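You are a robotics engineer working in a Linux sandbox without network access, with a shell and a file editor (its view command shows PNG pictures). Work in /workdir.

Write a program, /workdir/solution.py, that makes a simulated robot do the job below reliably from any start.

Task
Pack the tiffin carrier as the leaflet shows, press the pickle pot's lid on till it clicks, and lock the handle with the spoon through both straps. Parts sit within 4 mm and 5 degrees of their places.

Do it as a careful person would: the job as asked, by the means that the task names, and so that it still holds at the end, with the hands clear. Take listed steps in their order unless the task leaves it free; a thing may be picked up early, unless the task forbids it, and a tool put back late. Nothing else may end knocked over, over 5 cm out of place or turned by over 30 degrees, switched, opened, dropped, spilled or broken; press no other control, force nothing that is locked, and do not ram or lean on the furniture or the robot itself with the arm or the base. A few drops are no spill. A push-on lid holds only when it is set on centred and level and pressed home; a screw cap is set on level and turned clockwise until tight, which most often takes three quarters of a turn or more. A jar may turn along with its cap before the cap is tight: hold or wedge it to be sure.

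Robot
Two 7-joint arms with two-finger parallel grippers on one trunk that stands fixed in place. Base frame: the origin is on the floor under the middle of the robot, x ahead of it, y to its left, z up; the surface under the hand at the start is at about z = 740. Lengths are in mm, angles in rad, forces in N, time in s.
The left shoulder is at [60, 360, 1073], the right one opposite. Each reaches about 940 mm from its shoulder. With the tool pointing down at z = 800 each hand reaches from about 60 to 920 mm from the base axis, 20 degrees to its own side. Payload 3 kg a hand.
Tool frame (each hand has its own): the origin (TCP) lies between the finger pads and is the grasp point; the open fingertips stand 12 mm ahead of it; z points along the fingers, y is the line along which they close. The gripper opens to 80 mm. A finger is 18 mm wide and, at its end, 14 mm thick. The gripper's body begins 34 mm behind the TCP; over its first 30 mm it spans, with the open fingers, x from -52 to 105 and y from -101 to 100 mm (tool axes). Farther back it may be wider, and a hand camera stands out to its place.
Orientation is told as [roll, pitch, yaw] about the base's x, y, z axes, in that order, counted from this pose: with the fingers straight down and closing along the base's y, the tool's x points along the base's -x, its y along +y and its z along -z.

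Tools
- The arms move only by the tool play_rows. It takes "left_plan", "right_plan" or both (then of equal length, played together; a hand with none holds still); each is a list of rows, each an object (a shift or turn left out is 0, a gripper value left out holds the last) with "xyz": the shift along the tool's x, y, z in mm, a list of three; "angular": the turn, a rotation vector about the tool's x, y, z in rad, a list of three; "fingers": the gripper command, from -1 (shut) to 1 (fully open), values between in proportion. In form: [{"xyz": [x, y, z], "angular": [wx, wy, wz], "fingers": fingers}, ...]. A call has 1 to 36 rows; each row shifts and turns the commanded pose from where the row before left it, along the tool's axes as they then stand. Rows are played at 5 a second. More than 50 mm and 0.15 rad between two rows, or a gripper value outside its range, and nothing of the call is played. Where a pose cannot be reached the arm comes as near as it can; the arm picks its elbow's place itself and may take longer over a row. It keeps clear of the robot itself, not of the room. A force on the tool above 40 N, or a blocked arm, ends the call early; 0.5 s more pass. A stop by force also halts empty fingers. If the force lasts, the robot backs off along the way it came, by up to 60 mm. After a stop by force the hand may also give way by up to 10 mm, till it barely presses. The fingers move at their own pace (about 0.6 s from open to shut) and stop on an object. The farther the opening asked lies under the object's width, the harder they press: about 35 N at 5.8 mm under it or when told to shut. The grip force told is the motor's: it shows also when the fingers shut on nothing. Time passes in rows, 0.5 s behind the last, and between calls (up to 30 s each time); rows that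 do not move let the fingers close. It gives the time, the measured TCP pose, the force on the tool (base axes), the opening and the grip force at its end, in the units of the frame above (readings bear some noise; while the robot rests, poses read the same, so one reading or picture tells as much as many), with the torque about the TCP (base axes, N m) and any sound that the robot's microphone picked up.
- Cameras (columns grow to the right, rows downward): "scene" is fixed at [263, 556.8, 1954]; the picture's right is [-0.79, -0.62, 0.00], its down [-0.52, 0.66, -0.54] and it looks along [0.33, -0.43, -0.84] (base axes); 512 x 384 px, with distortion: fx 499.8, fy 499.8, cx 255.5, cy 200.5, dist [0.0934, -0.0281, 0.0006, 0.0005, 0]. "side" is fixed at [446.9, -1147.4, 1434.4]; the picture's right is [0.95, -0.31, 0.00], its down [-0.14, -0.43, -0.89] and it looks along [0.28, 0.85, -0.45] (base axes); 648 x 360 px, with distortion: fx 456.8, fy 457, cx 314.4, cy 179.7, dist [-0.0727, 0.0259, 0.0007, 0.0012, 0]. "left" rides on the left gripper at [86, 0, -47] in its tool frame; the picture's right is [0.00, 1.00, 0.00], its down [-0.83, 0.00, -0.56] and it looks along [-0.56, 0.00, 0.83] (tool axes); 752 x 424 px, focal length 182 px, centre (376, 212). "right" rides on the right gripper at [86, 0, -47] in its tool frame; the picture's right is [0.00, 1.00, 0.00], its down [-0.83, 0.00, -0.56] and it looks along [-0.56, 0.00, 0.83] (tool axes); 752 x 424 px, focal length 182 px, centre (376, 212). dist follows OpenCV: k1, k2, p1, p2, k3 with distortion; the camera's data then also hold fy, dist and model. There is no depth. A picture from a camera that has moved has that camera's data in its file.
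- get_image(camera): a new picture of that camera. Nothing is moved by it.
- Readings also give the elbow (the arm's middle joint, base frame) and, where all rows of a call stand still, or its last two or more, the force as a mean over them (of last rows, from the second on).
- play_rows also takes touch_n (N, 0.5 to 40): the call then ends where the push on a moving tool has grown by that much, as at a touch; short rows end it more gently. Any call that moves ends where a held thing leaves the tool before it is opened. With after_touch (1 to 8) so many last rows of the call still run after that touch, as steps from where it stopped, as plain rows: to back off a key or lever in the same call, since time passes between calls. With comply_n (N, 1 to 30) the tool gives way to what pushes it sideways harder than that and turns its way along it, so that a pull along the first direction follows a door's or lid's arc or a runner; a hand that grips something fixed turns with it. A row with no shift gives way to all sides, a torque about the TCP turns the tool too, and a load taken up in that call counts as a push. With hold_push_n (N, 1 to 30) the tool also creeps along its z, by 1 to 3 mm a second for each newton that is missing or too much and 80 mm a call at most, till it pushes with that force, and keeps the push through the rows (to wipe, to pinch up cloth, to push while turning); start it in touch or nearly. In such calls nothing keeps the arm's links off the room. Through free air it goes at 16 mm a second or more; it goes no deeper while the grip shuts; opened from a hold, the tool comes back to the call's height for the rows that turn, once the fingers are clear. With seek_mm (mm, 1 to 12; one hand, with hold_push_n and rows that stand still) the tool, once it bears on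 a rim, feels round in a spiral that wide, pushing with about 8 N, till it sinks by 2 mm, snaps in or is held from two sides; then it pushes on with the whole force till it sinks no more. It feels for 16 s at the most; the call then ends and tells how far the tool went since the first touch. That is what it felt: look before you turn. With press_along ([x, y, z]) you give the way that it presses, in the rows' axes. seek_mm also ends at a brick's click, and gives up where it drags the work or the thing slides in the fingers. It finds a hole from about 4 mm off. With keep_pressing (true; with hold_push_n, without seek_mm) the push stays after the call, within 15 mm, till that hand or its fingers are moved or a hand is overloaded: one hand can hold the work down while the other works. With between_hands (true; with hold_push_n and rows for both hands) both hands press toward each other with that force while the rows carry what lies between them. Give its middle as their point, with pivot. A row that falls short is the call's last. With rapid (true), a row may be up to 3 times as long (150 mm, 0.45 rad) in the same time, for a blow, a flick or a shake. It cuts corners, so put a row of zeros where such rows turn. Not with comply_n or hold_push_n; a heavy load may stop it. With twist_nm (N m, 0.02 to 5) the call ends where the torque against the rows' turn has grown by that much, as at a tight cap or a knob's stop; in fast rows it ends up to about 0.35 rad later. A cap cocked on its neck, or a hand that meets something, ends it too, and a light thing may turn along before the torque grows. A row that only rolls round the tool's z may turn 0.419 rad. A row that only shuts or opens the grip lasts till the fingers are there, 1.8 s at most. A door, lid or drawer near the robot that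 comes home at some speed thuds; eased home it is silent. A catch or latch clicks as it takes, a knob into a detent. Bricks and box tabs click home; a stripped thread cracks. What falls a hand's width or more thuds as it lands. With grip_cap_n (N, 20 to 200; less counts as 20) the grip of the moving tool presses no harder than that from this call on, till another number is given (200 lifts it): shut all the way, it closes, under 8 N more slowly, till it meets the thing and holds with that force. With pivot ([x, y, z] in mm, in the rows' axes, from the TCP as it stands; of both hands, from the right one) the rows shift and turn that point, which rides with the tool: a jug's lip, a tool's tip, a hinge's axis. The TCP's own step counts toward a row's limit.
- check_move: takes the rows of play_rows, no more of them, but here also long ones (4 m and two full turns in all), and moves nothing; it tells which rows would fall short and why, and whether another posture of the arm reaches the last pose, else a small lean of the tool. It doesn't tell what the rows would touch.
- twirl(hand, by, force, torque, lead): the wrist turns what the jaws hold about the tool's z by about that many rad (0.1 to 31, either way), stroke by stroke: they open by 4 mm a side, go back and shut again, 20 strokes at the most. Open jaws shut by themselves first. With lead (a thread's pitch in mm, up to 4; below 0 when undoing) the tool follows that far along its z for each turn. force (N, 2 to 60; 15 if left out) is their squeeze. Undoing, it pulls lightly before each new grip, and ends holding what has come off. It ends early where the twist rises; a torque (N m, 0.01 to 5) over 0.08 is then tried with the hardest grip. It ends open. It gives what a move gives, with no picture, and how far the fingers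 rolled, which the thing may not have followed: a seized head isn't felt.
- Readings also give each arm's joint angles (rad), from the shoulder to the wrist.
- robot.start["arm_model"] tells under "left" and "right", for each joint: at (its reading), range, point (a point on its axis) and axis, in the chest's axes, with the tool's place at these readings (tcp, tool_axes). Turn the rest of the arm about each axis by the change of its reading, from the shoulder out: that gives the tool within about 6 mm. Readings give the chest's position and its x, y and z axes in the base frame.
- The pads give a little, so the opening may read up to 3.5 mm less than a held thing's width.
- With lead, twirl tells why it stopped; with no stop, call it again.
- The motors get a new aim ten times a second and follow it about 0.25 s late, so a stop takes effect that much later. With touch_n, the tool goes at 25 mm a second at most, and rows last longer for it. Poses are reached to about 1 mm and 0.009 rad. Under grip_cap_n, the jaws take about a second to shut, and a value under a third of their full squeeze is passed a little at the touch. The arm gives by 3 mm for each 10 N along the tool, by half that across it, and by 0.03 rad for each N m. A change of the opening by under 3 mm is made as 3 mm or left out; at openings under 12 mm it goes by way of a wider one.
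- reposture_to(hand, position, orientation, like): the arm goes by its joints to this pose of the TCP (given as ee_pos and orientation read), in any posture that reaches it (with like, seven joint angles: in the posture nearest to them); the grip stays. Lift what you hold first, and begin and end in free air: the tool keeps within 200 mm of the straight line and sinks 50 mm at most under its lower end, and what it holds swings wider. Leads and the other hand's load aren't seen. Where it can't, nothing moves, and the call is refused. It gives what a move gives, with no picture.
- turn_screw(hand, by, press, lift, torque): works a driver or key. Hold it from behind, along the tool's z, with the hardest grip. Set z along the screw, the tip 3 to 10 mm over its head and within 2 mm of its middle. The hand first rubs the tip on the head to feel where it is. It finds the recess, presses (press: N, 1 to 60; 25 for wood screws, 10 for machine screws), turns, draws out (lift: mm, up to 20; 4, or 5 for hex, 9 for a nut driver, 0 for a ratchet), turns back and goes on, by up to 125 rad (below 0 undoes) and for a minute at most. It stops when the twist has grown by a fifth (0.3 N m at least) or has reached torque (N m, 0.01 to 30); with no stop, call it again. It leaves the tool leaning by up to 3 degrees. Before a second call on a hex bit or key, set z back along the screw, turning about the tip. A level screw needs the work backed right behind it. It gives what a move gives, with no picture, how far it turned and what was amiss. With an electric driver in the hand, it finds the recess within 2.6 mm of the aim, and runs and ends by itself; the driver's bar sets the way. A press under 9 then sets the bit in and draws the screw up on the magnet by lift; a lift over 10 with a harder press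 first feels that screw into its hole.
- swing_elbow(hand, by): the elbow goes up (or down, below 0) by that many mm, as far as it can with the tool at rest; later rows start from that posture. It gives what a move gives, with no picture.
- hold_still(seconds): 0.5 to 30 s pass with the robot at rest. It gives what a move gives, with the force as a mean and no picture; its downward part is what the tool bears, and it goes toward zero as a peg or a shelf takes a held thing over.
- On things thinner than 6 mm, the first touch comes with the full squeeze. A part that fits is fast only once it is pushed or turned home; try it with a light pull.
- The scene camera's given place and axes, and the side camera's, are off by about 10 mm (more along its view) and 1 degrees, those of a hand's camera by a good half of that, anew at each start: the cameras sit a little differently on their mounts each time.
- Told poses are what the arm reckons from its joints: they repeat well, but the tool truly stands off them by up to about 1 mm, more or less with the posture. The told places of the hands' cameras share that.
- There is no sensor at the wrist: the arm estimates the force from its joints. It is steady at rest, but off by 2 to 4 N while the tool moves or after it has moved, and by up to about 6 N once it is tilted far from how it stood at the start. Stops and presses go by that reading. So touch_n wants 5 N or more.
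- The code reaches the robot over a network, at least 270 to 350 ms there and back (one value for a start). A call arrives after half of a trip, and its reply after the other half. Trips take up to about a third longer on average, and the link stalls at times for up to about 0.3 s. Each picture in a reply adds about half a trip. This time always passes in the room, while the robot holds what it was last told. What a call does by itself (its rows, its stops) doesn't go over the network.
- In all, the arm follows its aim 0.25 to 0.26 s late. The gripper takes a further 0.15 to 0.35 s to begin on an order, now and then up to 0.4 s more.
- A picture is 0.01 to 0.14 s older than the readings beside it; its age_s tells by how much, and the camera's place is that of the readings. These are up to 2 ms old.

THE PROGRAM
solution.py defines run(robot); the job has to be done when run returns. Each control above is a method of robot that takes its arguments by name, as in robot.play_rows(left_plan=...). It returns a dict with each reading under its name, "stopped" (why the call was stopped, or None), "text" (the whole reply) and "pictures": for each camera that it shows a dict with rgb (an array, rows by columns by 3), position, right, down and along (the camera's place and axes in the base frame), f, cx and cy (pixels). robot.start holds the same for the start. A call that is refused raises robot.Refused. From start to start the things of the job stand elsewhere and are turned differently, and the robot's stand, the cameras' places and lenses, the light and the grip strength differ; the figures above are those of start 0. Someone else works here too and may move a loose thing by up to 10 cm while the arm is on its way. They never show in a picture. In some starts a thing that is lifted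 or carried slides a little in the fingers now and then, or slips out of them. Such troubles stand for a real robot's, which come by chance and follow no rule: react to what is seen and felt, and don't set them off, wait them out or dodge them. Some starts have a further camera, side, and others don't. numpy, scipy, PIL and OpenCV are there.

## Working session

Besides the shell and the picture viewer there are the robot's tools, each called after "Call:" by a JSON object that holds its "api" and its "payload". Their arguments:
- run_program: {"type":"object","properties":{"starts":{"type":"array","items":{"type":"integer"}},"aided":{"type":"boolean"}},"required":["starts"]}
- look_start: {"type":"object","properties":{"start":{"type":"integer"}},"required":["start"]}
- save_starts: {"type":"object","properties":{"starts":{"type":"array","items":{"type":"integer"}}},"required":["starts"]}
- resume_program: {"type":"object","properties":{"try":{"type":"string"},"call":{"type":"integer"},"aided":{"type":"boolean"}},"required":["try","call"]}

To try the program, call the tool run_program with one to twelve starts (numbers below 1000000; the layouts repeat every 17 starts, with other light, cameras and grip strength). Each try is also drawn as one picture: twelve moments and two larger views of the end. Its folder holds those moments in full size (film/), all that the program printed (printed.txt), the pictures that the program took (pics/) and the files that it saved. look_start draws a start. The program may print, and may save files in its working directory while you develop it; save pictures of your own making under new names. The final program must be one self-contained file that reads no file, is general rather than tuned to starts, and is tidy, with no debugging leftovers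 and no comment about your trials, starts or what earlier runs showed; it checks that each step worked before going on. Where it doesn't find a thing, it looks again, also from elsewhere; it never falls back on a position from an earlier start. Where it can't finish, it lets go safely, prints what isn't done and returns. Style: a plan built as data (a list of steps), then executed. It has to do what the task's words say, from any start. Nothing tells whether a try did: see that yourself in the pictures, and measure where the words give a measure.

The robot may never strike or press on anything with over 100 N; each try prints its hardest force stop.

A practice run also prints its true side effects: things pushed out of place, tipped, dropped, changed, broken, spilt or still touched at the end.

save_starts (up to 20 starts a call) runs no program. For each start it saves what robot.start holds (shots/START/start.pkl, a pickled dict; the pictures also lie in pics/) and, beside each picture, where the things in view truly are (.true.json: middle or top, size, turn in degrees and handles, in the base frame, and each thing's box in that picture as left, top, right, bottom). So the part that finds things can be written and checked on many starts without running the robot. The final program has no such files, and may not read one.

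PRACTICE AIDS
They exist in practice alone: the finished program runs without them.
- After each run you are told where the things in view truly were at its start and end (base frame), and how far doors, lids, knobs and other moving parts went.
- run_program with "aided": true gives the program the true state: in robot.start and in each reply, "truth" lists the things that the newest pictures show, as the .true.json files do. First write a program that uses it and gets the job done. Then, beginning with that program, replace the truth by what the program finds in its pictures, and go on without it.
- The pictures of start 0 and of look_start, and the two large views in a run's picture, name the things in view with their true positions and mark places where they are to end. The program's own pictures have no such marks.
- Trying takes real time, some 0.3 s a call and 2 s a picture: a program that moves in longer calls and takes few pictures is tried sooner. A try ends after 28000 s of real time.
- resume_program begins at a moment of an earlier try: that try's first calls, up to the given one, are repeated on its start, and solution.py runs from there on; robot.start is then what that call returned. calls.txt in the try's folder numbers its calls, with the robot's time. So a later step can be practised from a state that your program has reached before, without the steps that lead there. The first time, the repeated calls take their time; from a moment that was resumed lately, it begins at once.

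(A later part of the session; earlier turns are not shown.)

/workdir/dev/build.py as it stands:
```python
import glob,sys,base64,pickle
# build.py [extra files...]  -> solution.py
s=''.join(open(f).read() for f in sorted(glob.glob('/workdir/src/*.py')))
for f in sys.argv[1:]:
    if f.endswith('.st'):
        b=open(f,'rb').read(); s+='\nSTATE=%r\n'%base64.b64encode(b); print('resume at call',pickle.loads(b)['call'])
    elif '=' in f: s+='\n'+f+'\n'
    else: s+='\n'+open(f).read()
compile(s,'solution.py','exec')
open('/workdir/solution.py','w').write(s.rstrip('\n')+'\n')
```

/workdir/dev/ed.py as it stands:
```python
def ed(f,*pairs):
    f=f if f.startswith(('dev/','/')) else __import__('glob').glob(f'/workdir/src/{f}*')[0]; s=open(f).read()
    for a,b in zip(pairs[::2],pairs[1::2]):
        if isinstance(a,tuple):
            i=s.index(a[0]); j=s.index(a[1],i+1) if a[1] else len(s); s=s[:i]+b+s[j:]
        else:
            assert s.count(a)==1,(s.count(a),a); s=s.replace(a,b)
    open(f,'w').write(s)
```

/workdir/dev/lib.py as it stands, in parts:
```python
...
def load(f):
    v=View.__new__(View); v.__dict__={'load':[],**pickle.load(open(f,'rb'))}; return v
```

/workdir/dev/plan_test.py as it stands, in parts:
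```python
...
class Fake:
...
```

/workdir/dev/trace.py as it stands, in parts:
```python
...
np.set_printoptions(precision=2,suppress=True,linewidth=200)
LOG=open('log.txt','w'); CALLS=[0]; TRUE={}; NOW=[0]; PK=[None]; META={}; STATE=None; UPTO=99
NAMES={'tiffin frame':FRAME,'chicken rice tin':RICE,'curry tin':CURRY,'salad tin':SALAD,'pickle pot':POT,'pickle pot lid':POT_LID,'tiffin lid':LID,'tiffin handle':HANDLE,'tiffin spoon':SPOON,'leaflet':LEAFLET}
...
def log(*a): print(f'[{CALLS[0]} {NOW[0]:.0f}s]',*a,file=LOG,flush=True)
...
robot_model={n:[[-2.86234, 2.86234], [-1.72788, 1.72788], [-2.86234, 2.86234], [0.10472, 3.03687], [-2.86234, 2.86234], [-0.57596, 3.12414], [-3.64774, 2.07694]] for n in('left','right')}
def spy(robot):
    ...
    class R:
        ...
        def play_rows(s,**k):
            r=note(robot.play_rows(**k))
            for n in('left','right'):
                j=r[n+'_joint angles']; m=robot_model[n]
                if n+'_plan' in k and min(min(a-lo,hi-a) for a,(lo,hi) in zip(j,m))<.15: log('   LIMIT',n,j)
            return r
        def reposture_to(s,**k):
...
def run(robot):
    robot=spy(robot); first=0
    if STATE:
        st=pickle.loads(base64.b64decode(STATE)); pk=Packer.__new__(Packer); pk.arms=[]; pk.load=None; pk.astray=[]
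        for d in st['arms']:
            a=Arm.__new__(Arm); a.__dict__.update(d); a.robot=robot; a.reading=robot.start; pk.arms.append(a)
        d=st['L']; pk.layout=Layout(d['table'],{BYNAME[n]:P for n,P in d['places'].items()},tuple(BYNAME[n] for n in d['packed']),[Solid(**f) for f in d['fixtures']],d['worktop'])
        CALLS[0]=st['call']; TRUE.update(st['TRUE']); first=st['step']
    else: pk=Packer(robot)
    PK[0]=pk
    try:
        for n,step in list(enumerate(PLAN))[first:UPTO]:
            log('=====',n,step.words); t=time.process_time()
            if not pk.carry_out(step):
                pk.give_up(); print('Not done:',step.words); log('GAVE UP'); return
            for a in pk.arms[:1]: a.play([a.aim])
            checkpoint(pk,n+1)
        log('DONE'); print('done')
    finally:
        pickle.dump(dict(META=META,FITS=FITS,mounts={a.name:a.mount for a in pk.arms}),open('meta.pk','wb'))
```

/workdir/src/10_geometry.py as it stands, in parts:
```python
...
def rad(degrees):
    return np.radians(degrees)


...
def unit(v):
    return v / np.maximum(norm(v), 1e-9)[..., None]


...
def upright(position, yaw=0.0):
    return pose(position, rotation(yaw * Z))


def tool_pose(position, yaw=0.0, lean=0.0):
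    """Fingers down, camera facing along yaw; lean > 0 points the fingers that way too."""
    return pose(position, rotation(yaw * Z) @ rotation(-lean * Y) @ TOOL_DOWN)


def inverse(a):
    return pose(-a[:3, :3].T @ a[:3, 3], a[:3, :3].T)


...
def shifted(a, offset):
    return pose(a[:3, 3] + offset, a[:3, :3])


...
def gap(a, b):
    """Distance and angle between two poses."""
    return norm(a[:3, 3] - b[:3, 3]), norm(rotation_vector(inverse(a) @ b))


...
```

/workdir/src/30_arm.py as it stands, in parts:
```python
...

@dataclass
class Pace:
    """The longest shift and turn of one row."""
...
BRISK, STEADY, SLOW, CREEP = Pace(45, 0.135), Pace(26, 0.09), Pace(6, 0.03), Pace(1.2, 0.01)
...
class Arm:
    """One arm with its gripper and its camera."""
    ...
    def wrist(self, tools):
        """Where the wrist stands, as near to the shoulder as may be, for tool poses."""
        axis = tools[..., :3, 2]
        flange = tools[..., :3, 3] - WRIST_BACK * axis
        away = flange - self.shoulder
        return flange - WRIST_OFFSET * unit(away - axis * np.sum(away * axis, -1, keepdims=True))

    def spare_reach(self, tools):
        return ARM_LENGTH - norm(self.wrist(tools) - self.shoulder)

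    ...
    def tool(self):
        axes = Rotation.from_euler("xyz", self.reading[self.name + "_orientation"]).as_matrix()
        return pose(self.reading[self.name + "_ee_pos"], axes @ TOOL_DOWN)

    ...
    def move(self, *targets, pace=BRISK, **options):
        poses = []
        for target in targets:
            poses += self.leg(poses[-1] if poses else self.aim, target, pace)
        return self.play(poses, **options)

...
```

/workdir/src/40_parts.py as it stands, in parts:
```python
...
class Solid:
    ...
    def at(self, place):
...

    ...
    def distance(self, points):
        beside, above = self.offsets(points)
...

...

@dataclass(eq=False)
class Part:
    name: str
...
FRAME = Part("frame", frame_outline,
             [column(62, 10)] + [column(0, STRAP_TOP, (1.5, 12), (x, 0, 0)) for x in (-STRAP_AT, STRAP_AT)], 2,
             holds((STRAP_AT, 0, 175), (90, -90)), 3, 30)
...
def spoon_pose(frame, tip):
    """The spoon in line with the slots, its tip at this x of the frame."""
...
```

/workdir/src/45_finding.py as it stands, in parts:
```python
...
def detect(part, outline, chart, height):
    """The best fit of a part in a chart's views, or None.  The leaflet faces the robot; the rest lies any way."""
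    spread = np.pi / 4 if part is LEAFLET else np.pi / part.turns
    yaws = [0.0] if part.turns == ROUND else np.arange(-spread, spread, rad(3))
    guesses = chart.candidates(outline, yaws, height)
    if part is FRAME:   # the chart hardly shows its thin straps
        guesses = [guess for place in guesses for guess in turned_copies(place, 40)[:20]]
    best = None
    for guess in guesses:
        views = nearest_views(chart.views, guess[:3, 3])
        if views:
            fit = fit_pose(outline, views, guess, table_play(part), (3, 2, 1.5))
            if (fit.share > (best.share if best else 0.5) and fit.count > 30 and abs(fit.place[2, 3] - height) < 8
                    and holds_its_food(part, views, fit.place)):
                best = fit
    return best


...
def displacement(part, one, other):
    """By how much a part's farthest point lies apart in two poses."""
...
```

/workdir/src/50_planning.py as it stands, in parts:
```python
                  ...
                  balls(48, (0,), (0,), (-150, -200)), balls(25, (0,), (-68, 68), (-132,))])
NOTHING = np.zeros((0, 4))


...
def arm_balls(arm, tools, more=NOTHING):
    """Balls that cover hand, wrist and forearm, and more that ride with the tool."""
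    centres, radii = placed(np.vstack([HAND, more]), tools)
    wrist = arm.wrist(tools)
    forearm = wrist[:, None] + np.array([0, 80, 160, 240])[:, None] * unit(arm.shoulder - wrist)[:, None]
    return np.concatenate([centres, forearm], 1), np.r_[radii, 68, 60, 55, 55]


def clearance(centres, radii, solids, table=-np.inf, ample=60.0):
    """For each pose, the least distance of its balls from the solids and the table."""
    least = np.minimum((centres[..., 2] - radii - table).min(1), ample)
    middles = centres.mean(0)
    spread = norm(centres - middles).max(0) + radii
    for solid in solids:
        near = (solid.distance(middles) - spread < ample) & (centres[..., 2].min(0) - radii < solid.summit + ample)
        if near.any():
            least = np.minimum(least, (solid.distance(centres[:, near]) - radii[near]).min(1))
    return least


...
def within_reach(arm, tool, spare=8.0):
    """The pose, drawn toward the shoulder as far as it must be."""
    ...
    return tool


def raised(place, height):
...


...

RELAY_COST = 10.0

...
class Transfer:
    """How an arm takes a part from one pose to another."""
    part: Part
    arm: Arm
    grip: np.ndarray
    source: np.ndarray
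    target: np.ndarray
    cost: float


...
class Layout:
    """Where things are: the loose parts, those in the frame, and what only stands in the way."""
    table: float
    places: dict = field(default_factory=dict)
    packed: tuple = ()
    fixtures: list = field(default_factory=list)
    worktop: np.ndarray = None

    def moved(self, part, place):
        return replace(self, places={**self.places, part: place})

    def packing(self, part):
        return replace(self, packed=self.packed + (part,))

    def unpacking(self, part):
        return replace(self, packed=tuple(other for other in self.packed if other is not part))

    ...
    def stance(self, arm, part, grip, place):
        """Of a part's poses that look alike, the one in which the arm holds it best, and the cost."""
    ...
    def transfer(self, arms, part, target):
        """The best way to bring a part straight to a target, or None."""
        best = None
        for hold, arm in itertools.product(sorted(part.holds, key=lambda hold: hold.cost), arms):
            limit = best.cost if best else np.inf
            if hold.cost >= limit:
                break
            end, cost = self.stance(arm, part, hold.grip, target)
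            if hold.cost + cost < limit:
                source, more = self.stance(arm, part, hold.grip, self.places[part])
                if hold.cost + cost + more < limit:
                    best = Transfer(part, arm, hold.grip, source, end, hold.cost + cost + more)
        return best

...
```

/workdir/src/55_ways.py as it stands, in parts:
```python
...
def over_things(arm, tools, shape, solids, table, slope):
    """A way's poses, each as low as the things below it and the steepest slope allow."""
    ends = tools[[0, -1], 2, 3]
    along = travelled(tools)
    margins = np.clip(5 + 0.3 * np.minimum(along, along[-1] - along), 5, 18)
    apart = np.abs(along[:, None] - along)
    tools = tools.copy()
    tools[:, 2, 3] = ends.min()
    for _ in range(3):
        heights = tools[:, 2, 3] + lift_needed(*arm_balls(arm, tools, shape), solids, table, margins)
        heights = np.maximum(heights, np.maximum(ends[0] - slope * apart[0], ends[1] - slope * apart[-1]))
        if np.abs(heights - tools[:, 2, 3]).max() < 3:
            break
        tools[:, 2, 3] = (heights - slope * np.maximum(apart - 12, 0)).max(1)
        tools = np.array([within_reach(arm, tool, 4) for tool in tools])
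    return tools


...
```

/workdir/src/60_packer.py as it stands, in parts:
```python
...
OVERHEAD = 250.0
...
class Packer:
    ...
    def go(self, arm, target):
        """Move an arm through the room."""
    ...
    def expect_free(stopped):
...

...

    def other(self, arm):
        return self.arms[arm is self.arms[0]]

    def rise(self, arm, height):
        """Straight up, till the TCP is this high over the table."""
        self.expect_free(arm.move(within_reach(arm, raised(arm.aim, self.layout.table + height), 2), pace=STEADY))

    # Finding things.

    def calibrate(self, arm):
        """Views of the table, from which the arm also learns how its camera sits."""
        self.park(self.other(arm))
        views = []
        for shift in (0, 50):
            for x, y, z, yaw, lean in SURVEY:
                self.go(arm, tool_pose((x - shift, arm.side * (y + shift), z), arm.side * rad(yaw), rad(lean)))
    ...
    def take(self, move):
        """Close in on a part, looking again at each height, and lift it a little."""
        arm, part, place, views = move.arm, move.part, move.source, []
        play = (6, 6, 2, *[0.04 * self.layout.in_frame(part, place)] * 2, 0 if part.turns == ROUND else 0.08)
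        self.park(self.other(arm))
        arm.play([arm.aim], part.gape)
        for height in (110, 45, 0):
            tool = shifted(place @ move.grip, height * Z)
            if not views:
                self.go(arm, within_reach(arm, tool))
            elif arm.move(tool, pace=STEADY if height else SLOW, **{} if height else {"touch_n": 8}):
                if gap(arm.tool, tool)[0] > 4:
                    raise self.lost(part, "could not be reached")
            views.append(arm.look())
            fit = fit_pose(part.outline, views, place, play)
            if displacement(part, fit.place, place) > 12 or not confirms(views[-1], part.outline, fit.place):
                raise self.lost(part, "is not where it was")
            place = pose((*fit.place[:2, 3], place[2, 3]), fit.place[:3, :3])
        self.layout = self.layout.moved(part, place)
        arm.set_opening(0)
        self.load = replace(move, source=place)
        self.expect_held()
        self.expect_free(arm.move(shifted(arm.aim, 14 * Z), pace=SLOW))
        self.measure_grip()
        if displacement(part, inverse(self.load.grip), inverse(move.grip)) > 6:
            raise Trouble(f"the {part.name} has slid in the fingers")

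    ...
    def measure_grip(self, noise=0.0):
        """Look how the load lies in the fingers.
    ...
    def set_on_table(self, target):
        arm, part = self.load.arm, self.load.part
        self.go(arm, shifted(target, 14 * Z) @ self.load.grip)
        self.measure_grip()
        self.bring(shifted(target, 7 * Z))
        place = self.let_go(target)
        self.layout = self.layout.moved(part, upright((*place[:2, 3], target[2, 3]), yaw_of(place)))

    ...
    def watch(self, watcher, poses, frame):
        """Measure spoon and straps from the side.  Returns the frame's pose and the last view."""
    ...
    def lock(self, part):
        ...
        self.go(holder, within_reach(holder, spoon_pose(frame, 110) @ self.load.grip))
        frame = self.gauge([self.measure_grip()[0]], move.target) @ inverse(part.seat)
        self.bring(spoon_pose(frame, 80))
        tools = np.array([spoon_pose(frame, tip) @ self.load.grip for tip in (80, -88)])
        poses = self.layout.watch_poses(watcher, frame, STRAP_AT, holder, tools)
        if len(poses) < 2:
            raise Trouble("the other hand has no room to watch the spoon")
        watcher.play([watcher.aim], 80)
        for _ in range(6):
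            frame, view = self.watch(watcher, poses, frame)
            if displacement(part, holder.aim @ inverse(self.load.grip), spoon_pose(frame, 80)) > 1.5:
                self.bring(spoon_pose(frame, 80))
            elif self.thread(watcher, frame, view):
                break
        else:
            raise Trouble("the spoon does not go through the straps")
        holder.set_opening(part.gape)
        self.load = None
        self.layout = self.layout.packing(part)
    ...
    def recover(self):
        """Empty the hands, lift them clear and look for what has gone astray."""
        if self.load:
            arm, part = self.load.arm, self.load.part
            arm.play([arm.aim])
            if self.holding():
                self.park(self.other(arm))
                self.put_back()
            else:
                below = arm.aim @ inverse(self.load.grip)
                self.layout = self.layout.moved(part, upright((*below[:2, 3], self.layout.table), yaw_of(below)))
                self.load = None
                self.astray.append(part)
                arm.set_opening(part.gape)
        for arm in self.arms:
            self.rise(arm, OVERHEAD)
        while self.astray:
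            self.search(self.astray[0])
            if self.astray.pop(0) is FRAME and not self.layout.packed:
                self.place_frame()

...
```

View /workdir/view/a.png

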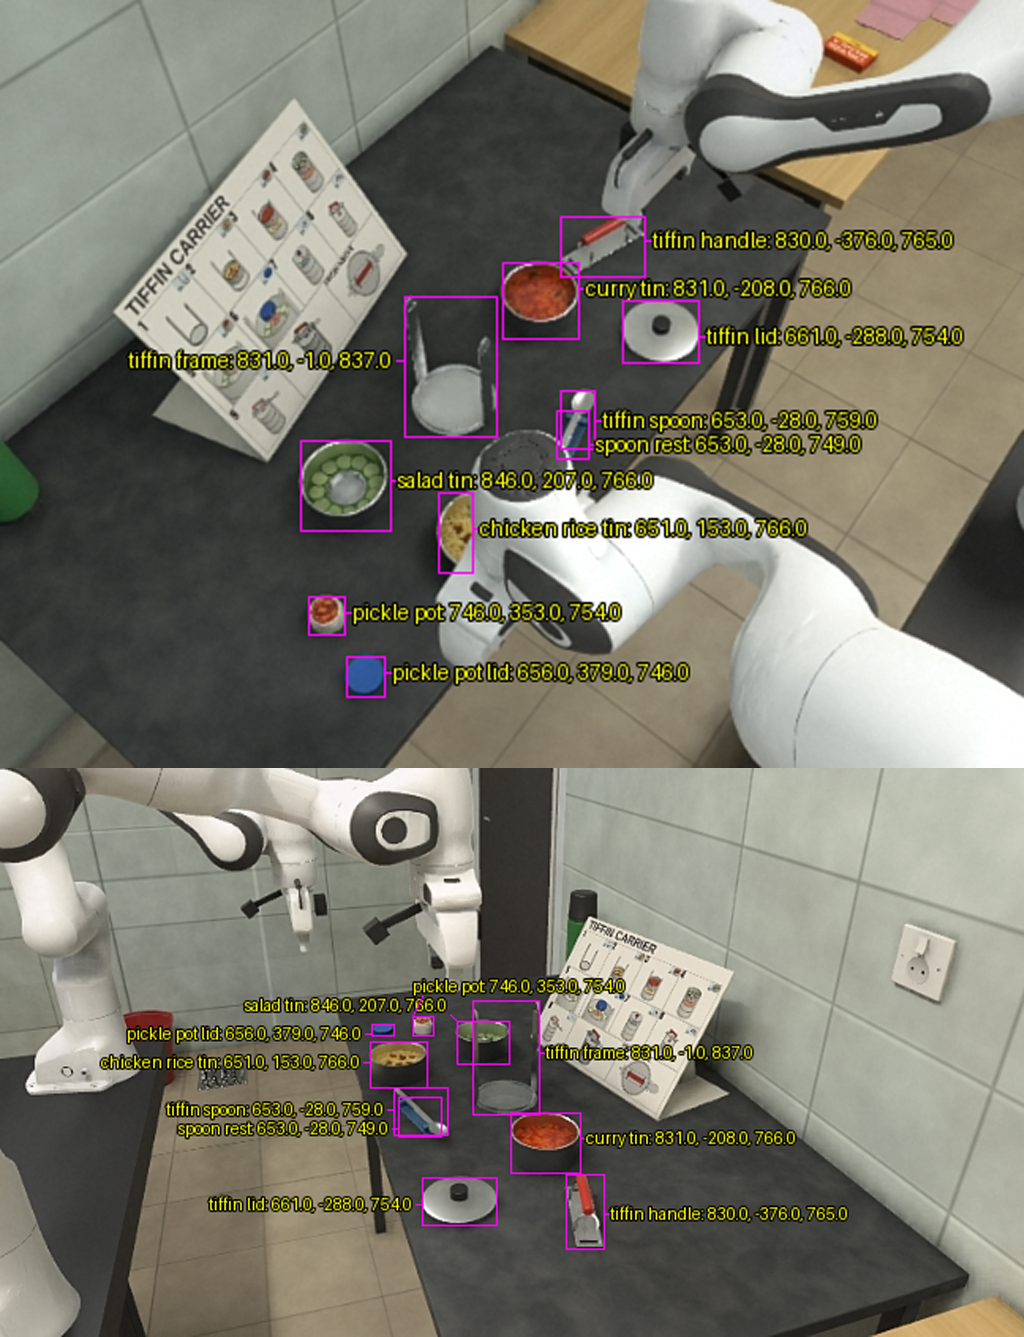

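View /workdir/runs/019_start15/film/07_389s.png

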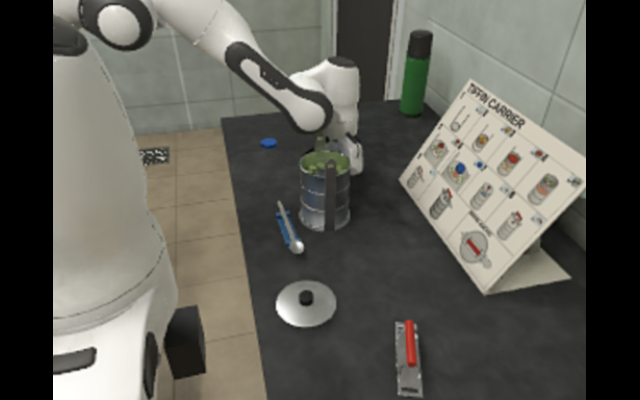

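```bash
cd /workdir; cp -r src src_019; cat > /tmp/e.py <<'EOF'
exec(open('dev/ed.py').read())
ed('50',
'NOTHING = np.zeros((0, 4))\n',
'''# The forearm's balls: how far they lie back from the wrist, how far toward the other arm, and their radius.
FOREARM = np.array([(0, 0, 68), (0, 78, 60), (70, 85, 48), (140, 65, 50), (160, 0, 50), (240, 0, 60)])
NOTHING = np.zeros((0, 4))
''',
('    forearm = wrist[:, None] + np.array([0, 80','\n\ndef clearance'),
'''    back = unit(unit(arm.shoulder - wrist) + 0.25 * Z)
    inward = arm.side * unit(np.cross(back, tools[:, :3, 2]))
    forearm = wrist[:, None] + FOREARM[:, :2] @ np.stack([back, inward], 1)
    return np.concatenate([centres, forearm], 1), np.r_[radii, FOREARM[:, 2]]
''')
ed('55','tools = np.array([within_reach(arm, tool, 4) for tool in tools])',
'tools = np.array([within_reach(arm, tool, 1.3 * margin) for tool, margin in zip(tools, margins)])')
ed('60',
('    def rise(self, arm, height):','    # Finding things.'),
'''    def rise(self, arm, height, spare=6.0):
        """Up, till the TCP is this high over the table, and back only as far as the arm's reach demands."""
        target = within_reach(arm, raised(arm.aim, self.layout.table + height), spare)
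        self.expect_free(arm.move(target, pace=STEADY))

''',
'''            self.rise(arm, OVERHEAD)
        while''','''            self.rise(arm, OVERHEAD, 25)
        while''',
'''        for _ in range(6):
            frame, view = self.watch(watcher, poses, frame)
            if displacement(part, holder.aim @ inverse(self.load.grip), spoon_pose(frame, 80)) > 1.5:''',
'''        for allowed in (1.5, 1.5, 2, 2.5, 3, 3.5):
            frame, view = self.watch(watcher, poses, frame)
            if displacement(part, holder.aim @ inverse(self.load.grip), spoon_pose(frame, 80)) > allowed:''')
EOF
python3 /tmp/e.py; cat > /tmp/t.py <<'EOF'
exec(open('/workdir/dev/plan_test.py').read().split("if __name__")[0])
rb=Fake(0); L,R=Arm(rb,'left'),Arm(rb,'right')
def cl(arm,tool,frame):
    c,r=arm_balls(arm,tool[None]); S=[s.at(frame) for s in FRAME.solids]
    d=np.min([s.distance(c[0])-r for s in S],0); return d[-6:], d[:-6].min(), c[0][-6:-4]
print(cl(L,tool_pose((802.9,311.3,776.9),0,0),upright((725,165,740),rad(90))))
for y in (60,70,80,90,100): print(y,cl(L,tool_pose((870.6,290.6,809.5),rad(y+180),rad(-36)),upright((650,84,740),rad(69))), L.spare_reach(tool_pose((870.6,290.6,809.5),rad(y+180),rad(-36))))
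EOF
python3 /tmp/t.py
```

```text
(array([ 34.532,  -9.239,  53.72 , 119.206, 157.235, 219.931]), np.float64(37.89999999999998), array([[715.088, 317.056, 983.9  ],
       [709.986, 239.223, 983.9  ]]))
60 (array([ 30.428, -30.611,  -7.94 ,  61.023, 109.264, 167.588]), np.float64(94.93392336131203), array([[728.692, 218.353, 968.357],
       [697.984, 163.223, 922.513]])) 27.675390301851735
70 (array([ 32.529, -26.253, -23.411,  46.297,  98.09 , 154.328]), np.float64(109.26569129709424), array([[745.796, 204.942, 975.872],
       [715.056, 149.524, 930.398]])) 9.384757824820895
80 (array([ 42.303,  -8.836, -22.973,  33.966,  89.594, 141.793]), np.float64(113.51567731806799), array([[764.874, 194.228, 983.073],
       [734.459, 137.686, 938.779]])) -10.498896821280482
90 (array([ 58.009,  13.958, -14.532,  26.825,  85.11 , 131.031]), np.float64(115.96323792533357), array([[785.439, 186.868, 990.   ],
       [755.703, 128.53 , 947.615]])) -31.248348509186826
100 (array([ 77.484,  38.463,   2.518,  27.333,  85.542, 123.068]), np.float64(118.77497792202638), array([[806.894, 183.368, 996.679],
       [778.212, 122.714, 956.899]])) -52.111251659215895
```

```bash
cd /workdir; ls shots; nproc; python3 - <<'EOF'
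exec(open('dev/ed.py').read())
ed('dev/trace.py',"""                j=r[n+'_joint angles']; m=robot_model[n]
""","""                j=r[n+'_joint angles']; m=robot_model[n]
                if n+'_plan' in k: JOINTS.append((CALLS[0],n,j,r[n+'_ee_pos'],r[n+'_orientation']))
""","META={};","META={}; JOINTS=[];","FITS=FITS,","FITS=FITS,JOINTS=JOINTS,")
EOF
(for n in $(ls shots | sort -n); do echo $n; done) | xargs -P 4 -n 1 python3 dev/plan_test.py 2>&1 | sort -n
```

```text
0
1
10
11
12
13
14
15
16
2
3
4
5
6
7
8
9
2
0 14s 831,-1 -> 734,41,70 r0 12 | rice r0 0 | curr r0 0 | sala l0 0 | pick l0 3 | plid l0 3 | tiff r-12 5 | hand r0 3 | lock 35 | spoo r15 10
1 21s 814,30 -> 735,35,70 r-24 8 | rice l0 0 | curr r0 0 | sala l0 0 | pick l0 3 | plid l0 3 | tiff l0 0 | hand r0 3 | lock 34 | spoo r15 10
2 26s 802,-85 -> 756,-87,70 r-12 6 | rice l0 3 | curr r0 0 | sala r0 0 | pick l0 14 RELAY | pick r0 4 | plid l0 14 RELAY | plid r0 4 | tiff r0 0 | hand r0 1 | lock 35 | spoo r15 10
3 19s 751,225 -> 757,227,70 l0 3 | rice l0 0 | curr l-12 9 | sala l0 0 | pick l0 3 | plid l0 3 | tiff l0 0 | hand r-12 11 RELAY | hand l-12 1 | lock 22 | spoo r22 11
4 24s 772,64 -> 675,155,90 l0 3 | rice l0 0 | curr r0 0 | sala l0 0 | pick l12 10 | plid l0 3 | tiff l0 0 | hand r0 4 | lock 35 | spoo r15 10
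5 17s 775,-163 -> 735,-90,70 r0 4 | rice r0 0 | curr r0 0 | sala l-12 1 | pick r0 3 | plid l12 12 | tiff r0 0 | hand r0 1 | lock 35 | spoo r15 10
6 22s 813,85 -> 734,3,70 l-12 8 | rice l0 0 | curr r0 0 | sala l0 0 | pick l0 3 | plid l0 3 | tiff r0 1 | hand r0 2 | lock 34 | spoo r15 10
7 25s 730,1 -> 677,35,70 l0 3 | rice l0 0 | curr r0 0 | sala l-24 11 | pick l0 8 | plid l0 3 | tiff r0 0 | hand r0 1 | lock 35 | spoo r15 10
8 30s 809,120 -> 649,84,70 l0 3 | rice l0 0 | curr r-36 18 RELAY | curr r0 0 | sala l-36 21 RELAY | sala l0 0 | pick l0 3 | plid l0 3 | tiff r0 0 | hand r0 1 | lock 34 | spoo r15 10
9 15s 749,50 -> 690,-22,70 l0 3 | rice l0 0 | curr r0 0 | sala l0 0 | pick l0 3 | plid l0 3 | tiff r0 0 | hand r-12 0 | lock 34 | spoo r15 10
10 20s 756,14 -> 782,107,70 l0 4 | rice l0 1 | curr r0 10 RELAY | curr l0 0 | sala l0 0 | pick l12 18 | plid l0 3 | tiff l-12 6 | hand r-12 12 RELAY | hand l0 2 | lock 35 | spoo r15 10
11 14s 819,104 -> 698,-6,70 l0 5 | rice l0 0 | curr r0 0 | sala l0 0 | pick l0 3 | plid l0 3 | tiff r0 0 | hand r0 1 | lock 35 | spoo r15 10
12 19s 787,135 -> 712,51,70 l0 3 | rice l0 0 | curr r0 1 | sala l-24 6 | pick l0 4 | plid l0 3 | tiff r0 2 | hand r0 3 | lock 34 | spoo r15 10
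13 20s 764,-53 -> 795,23,90 l-12 6 | rice l0 1 | curr r0 4 | sala l0 0 | pick l12 12 | plid l12 15 | tiff l12 8 | hand r0 8 | lock 37 | spoo r22 11
14 16s 821,43 -> 716,10,70 r-24 8 | rice r0 0 | curr r0 0 | sala l0 0 | pick l0 3 | plid l0 3 | tiff r0 0 | hand r0 1 | lock 34 | spoo r15 10
15 13s 821,177 -> 753,205,70 l0 3 | rice l0 0 | curr l0 1 | sala l0 0 | pick l0 3 | plid l0 3 | tiff l0 0 | hand r-12 11 RELAY | hand l0 1 | lock 20 | spoo r22 10
16 13s 725,10 | rice l0 0 | curr r0 0 | sala l0 0 | pick l0 3 | plid l0 7 | tiff r0 0 | hand r0 1 | lock 35 | spoo r15 10
```

```bash
cd /workdir; python3 - <<'EOF'
import glob,re
for f in sorted(glob.glob('runs/01[4-9]*/log.txt')):
    L=open(f).read().split('\n'); take=None
    for i,l in enumerate(L):
        if 'TAKE' in l: take=l
        if 'left the tool' in l and 'STOP' in l or 'not in the fingers' in l or 'has slid' in l:
            nxt=[x for x in L[i:i+12] if 'TRUE' in x][:1]
            m=re.findall(r'\[[-\d., ]+\]',l)
            print(f.split('/')[1],take[:40],'|',l[:12],'slid' if 'slid' in l else l[15:60],m[-2:] if 'STOP' in l else '', nxt[0][nxt[0].index('TRUE'):] if nxt else '')
EOF
```

```text
Traceback (most recent call last):
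  File "<stdin>", line 9, in <module>
TypeError: 'NoneType' object is not subscriptable
```

```bash
cd /workdir; cat > dev/slips.py <<'EOF'
import glob,re,sys
for d in sys.argv[1:]:
    L=open(d+'/log.txt').read().split('\n'); take=''
    for i,l in enumerate(L):
        if 'TAKE' in l: take=l
        if 'left the tool' in l and 'STOP' in l or 'not in the fingers' in l or 'has slid' in l:
            nxt=[x for x in L[i:i+12] if 'TRUE' in x][:1]
            m=re.findall(r'\[[-\d., ]+\]',l)
            print(d.split('/')[1],take[:36],'|',l[:11],'slid' if 'slid' in l else l[20:38],m[-1 if 'right' in take else -2] if 'STOP' in l else '', nxt[0][nxt[0].index('TRUE'):] if nxt else '')
EOF
python3 dev/slips.py runs/01[6-9]*
```

```text
016_start1 [100 201s] TAKE curry tin right lean | [113 224s]  topped in row 7 (r [-1.3, 0.4, 0.0] TRUE [809, -128, 766] z740 y177 t0
016_start1 [311 504s] TAKE handle right lean -0 | [324 531s]  topped in row 26 ( [-0.4, -0.3, 1.5] TRUE [799, -113, 765] z740 y28 t0
018_start0 [84 177s] TAKE frame left lean -0.0  | [93 198s] T e frame is not in   TRUE [769, -1, 837] z740 y-110 t0
018_start5 [276 440s] TAKE handle right lean -1 | [288 458s]  topped in row 6 (r [-1.4, 0.2, 2.8] TRUE [708, -524, 765] z740 y179 t0
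018_start5 [299 473s] TAKE handle right lean -1 | [311 493s]  topped in row 14 ( [0.6, 0.3, -0.7] TRUE [810, -316, 758] z738 y-155 t93
018_start6 [213 410s] TAKE pickle pot left lean | [241 450s]  topped in row 6 (l [-0.1, 1.9, 1.0] TRUE [733, 3, 860] z846 y-12 t0
018_start6 [213 410s] TAKE pickle pot left lean | [241 450s]  he pickle pot is n  TRUE [733, 3, 860] z846 y-12 t0
018_start6 [336 591s] TAKE handle right lean -0 | [348 611s]  topped in row 14 ( [0.0, -0.7, 1.1] TRUE [804, -252, 765] z740 y-16 t0
019_start15 [159 280s] TAKE pickle pot left lean | [171 300s]  topped in row 17 ( [795.6, 272.9, 919.5] TRUE [797, 311, 754] z740 y18 t0
019_start15 [213 366s] TAKE pickle pot left lean | [224 381s]  slid  TRUE [795, 310, 770] z756 y18 t0
019_start15 [237 399s] TAKE pickle pot left lean | [248 412s]  slid  TRUE [794, 311, 770] z756 y7 t0
019_start15 [276 454s] TAKE pickle pot left lean | [287 469s]  slid  TRUE [795, 309, 769] z755 y-1 t0
019_start15 [419 660s] TAKE tiffin lid left lean | [431 684s]  topped in row 5 (l [636.1, -21.6, 822.1] TRUE [629, -72, 754] z740 y-95 t0
019_start16 [175 302s] TAKE pot lid left lean -0 | [187 320s]  topped in row 4 (l [854.2, 316.7, 771.5] TRUE [839, 376, 746] z740 y11 t0
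019_start6 [260 466s] TAKE tiffin lid right lea | [272 486s]  slid  TRUE [636, -197, 766] z752 y-87 t1
019_start6 [285 504s] TAKE tiffin lid right lea | [297 522s]  topped in row 11 ( [801.6, -169.0, 881.0] TRUE [790, -181, 754] z740 y-87 t0
```

```bash
cd /workdir; cat > /tmp/e.py <<'EOF'
exec(open('dev/ed.py').read())
ed('40','@dataclass\nclass Hold:','@dataclass(eq=False)\nclass Hold:')
ed('50',
'''    arm: Arm
    grip: np.ndarray
    source''','''    arm: Arm
    hold: Hold
    grip: np.ndarray            # the tool's pose in the part's frame, as last measured
    source''',
'''    worktop: np.ndarray = None
''','''    worktop: np.ndarray = None
    failed: list = field(default_factory=list)      # arms and holds with which a part could not be taken
''',
('        for hold, arm in itertools.product(sorted(part.holds','        return best\n'),
'''        for hold, arm in itertools.product(sorted(part.holds, key=lambda hold: hold.cost), arms):
            limit, cost = best.cost if best else np.inf, hold.cost + FAILURE_COST * self.failed.count((arm, hold))
            if cost < limit:
                end, more = self.stance(arm, part, hold.grip, target)
                cost += more
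            if cost < limit:
                source, more = self.stance(arm, part, hold.grip, self.places[part])
                if cost + more < limit:
                    best = Transfer(part, arm, hold, hold.grip, source, end, cost + more)
''','RELAY_COST = 10.0','RELAY_COST, FAILURE_COST = 10.0, 5.0')
ed('60',
'''                if gap(arm.tool, tool)[0] > 4:
''','''                if gap(arm.tool, tool)[0] > 4:
                    self.layout.failed.append((arm, move.hold))
''',
'''        self.go(arm, shifted(target, 14 * Z) @ self.load.grip)
        self.measure_grip()
''','''        self.go(arm, shifted(target, 14 * Z) @ self.load.grip)
        with contextlib.suppress(Trouble):
            self.measure_grip()
''')
EOF
python3 /tmp/e.py; python3 dev/plan_test.py 8; python3 dev/build.py dev/trace.py
```

```text
8 14s 809,120 -> 649,84,70 l0 3 | rice l0 0 | curr r-36 18 RELAY | curr r0 0 | sala l-36 21 RELAY | sala l0 0 | pick l0 3 | plid l0 3 | tiff r0 0 | hand r0 1 | lock 34 | spoo r15 10
```

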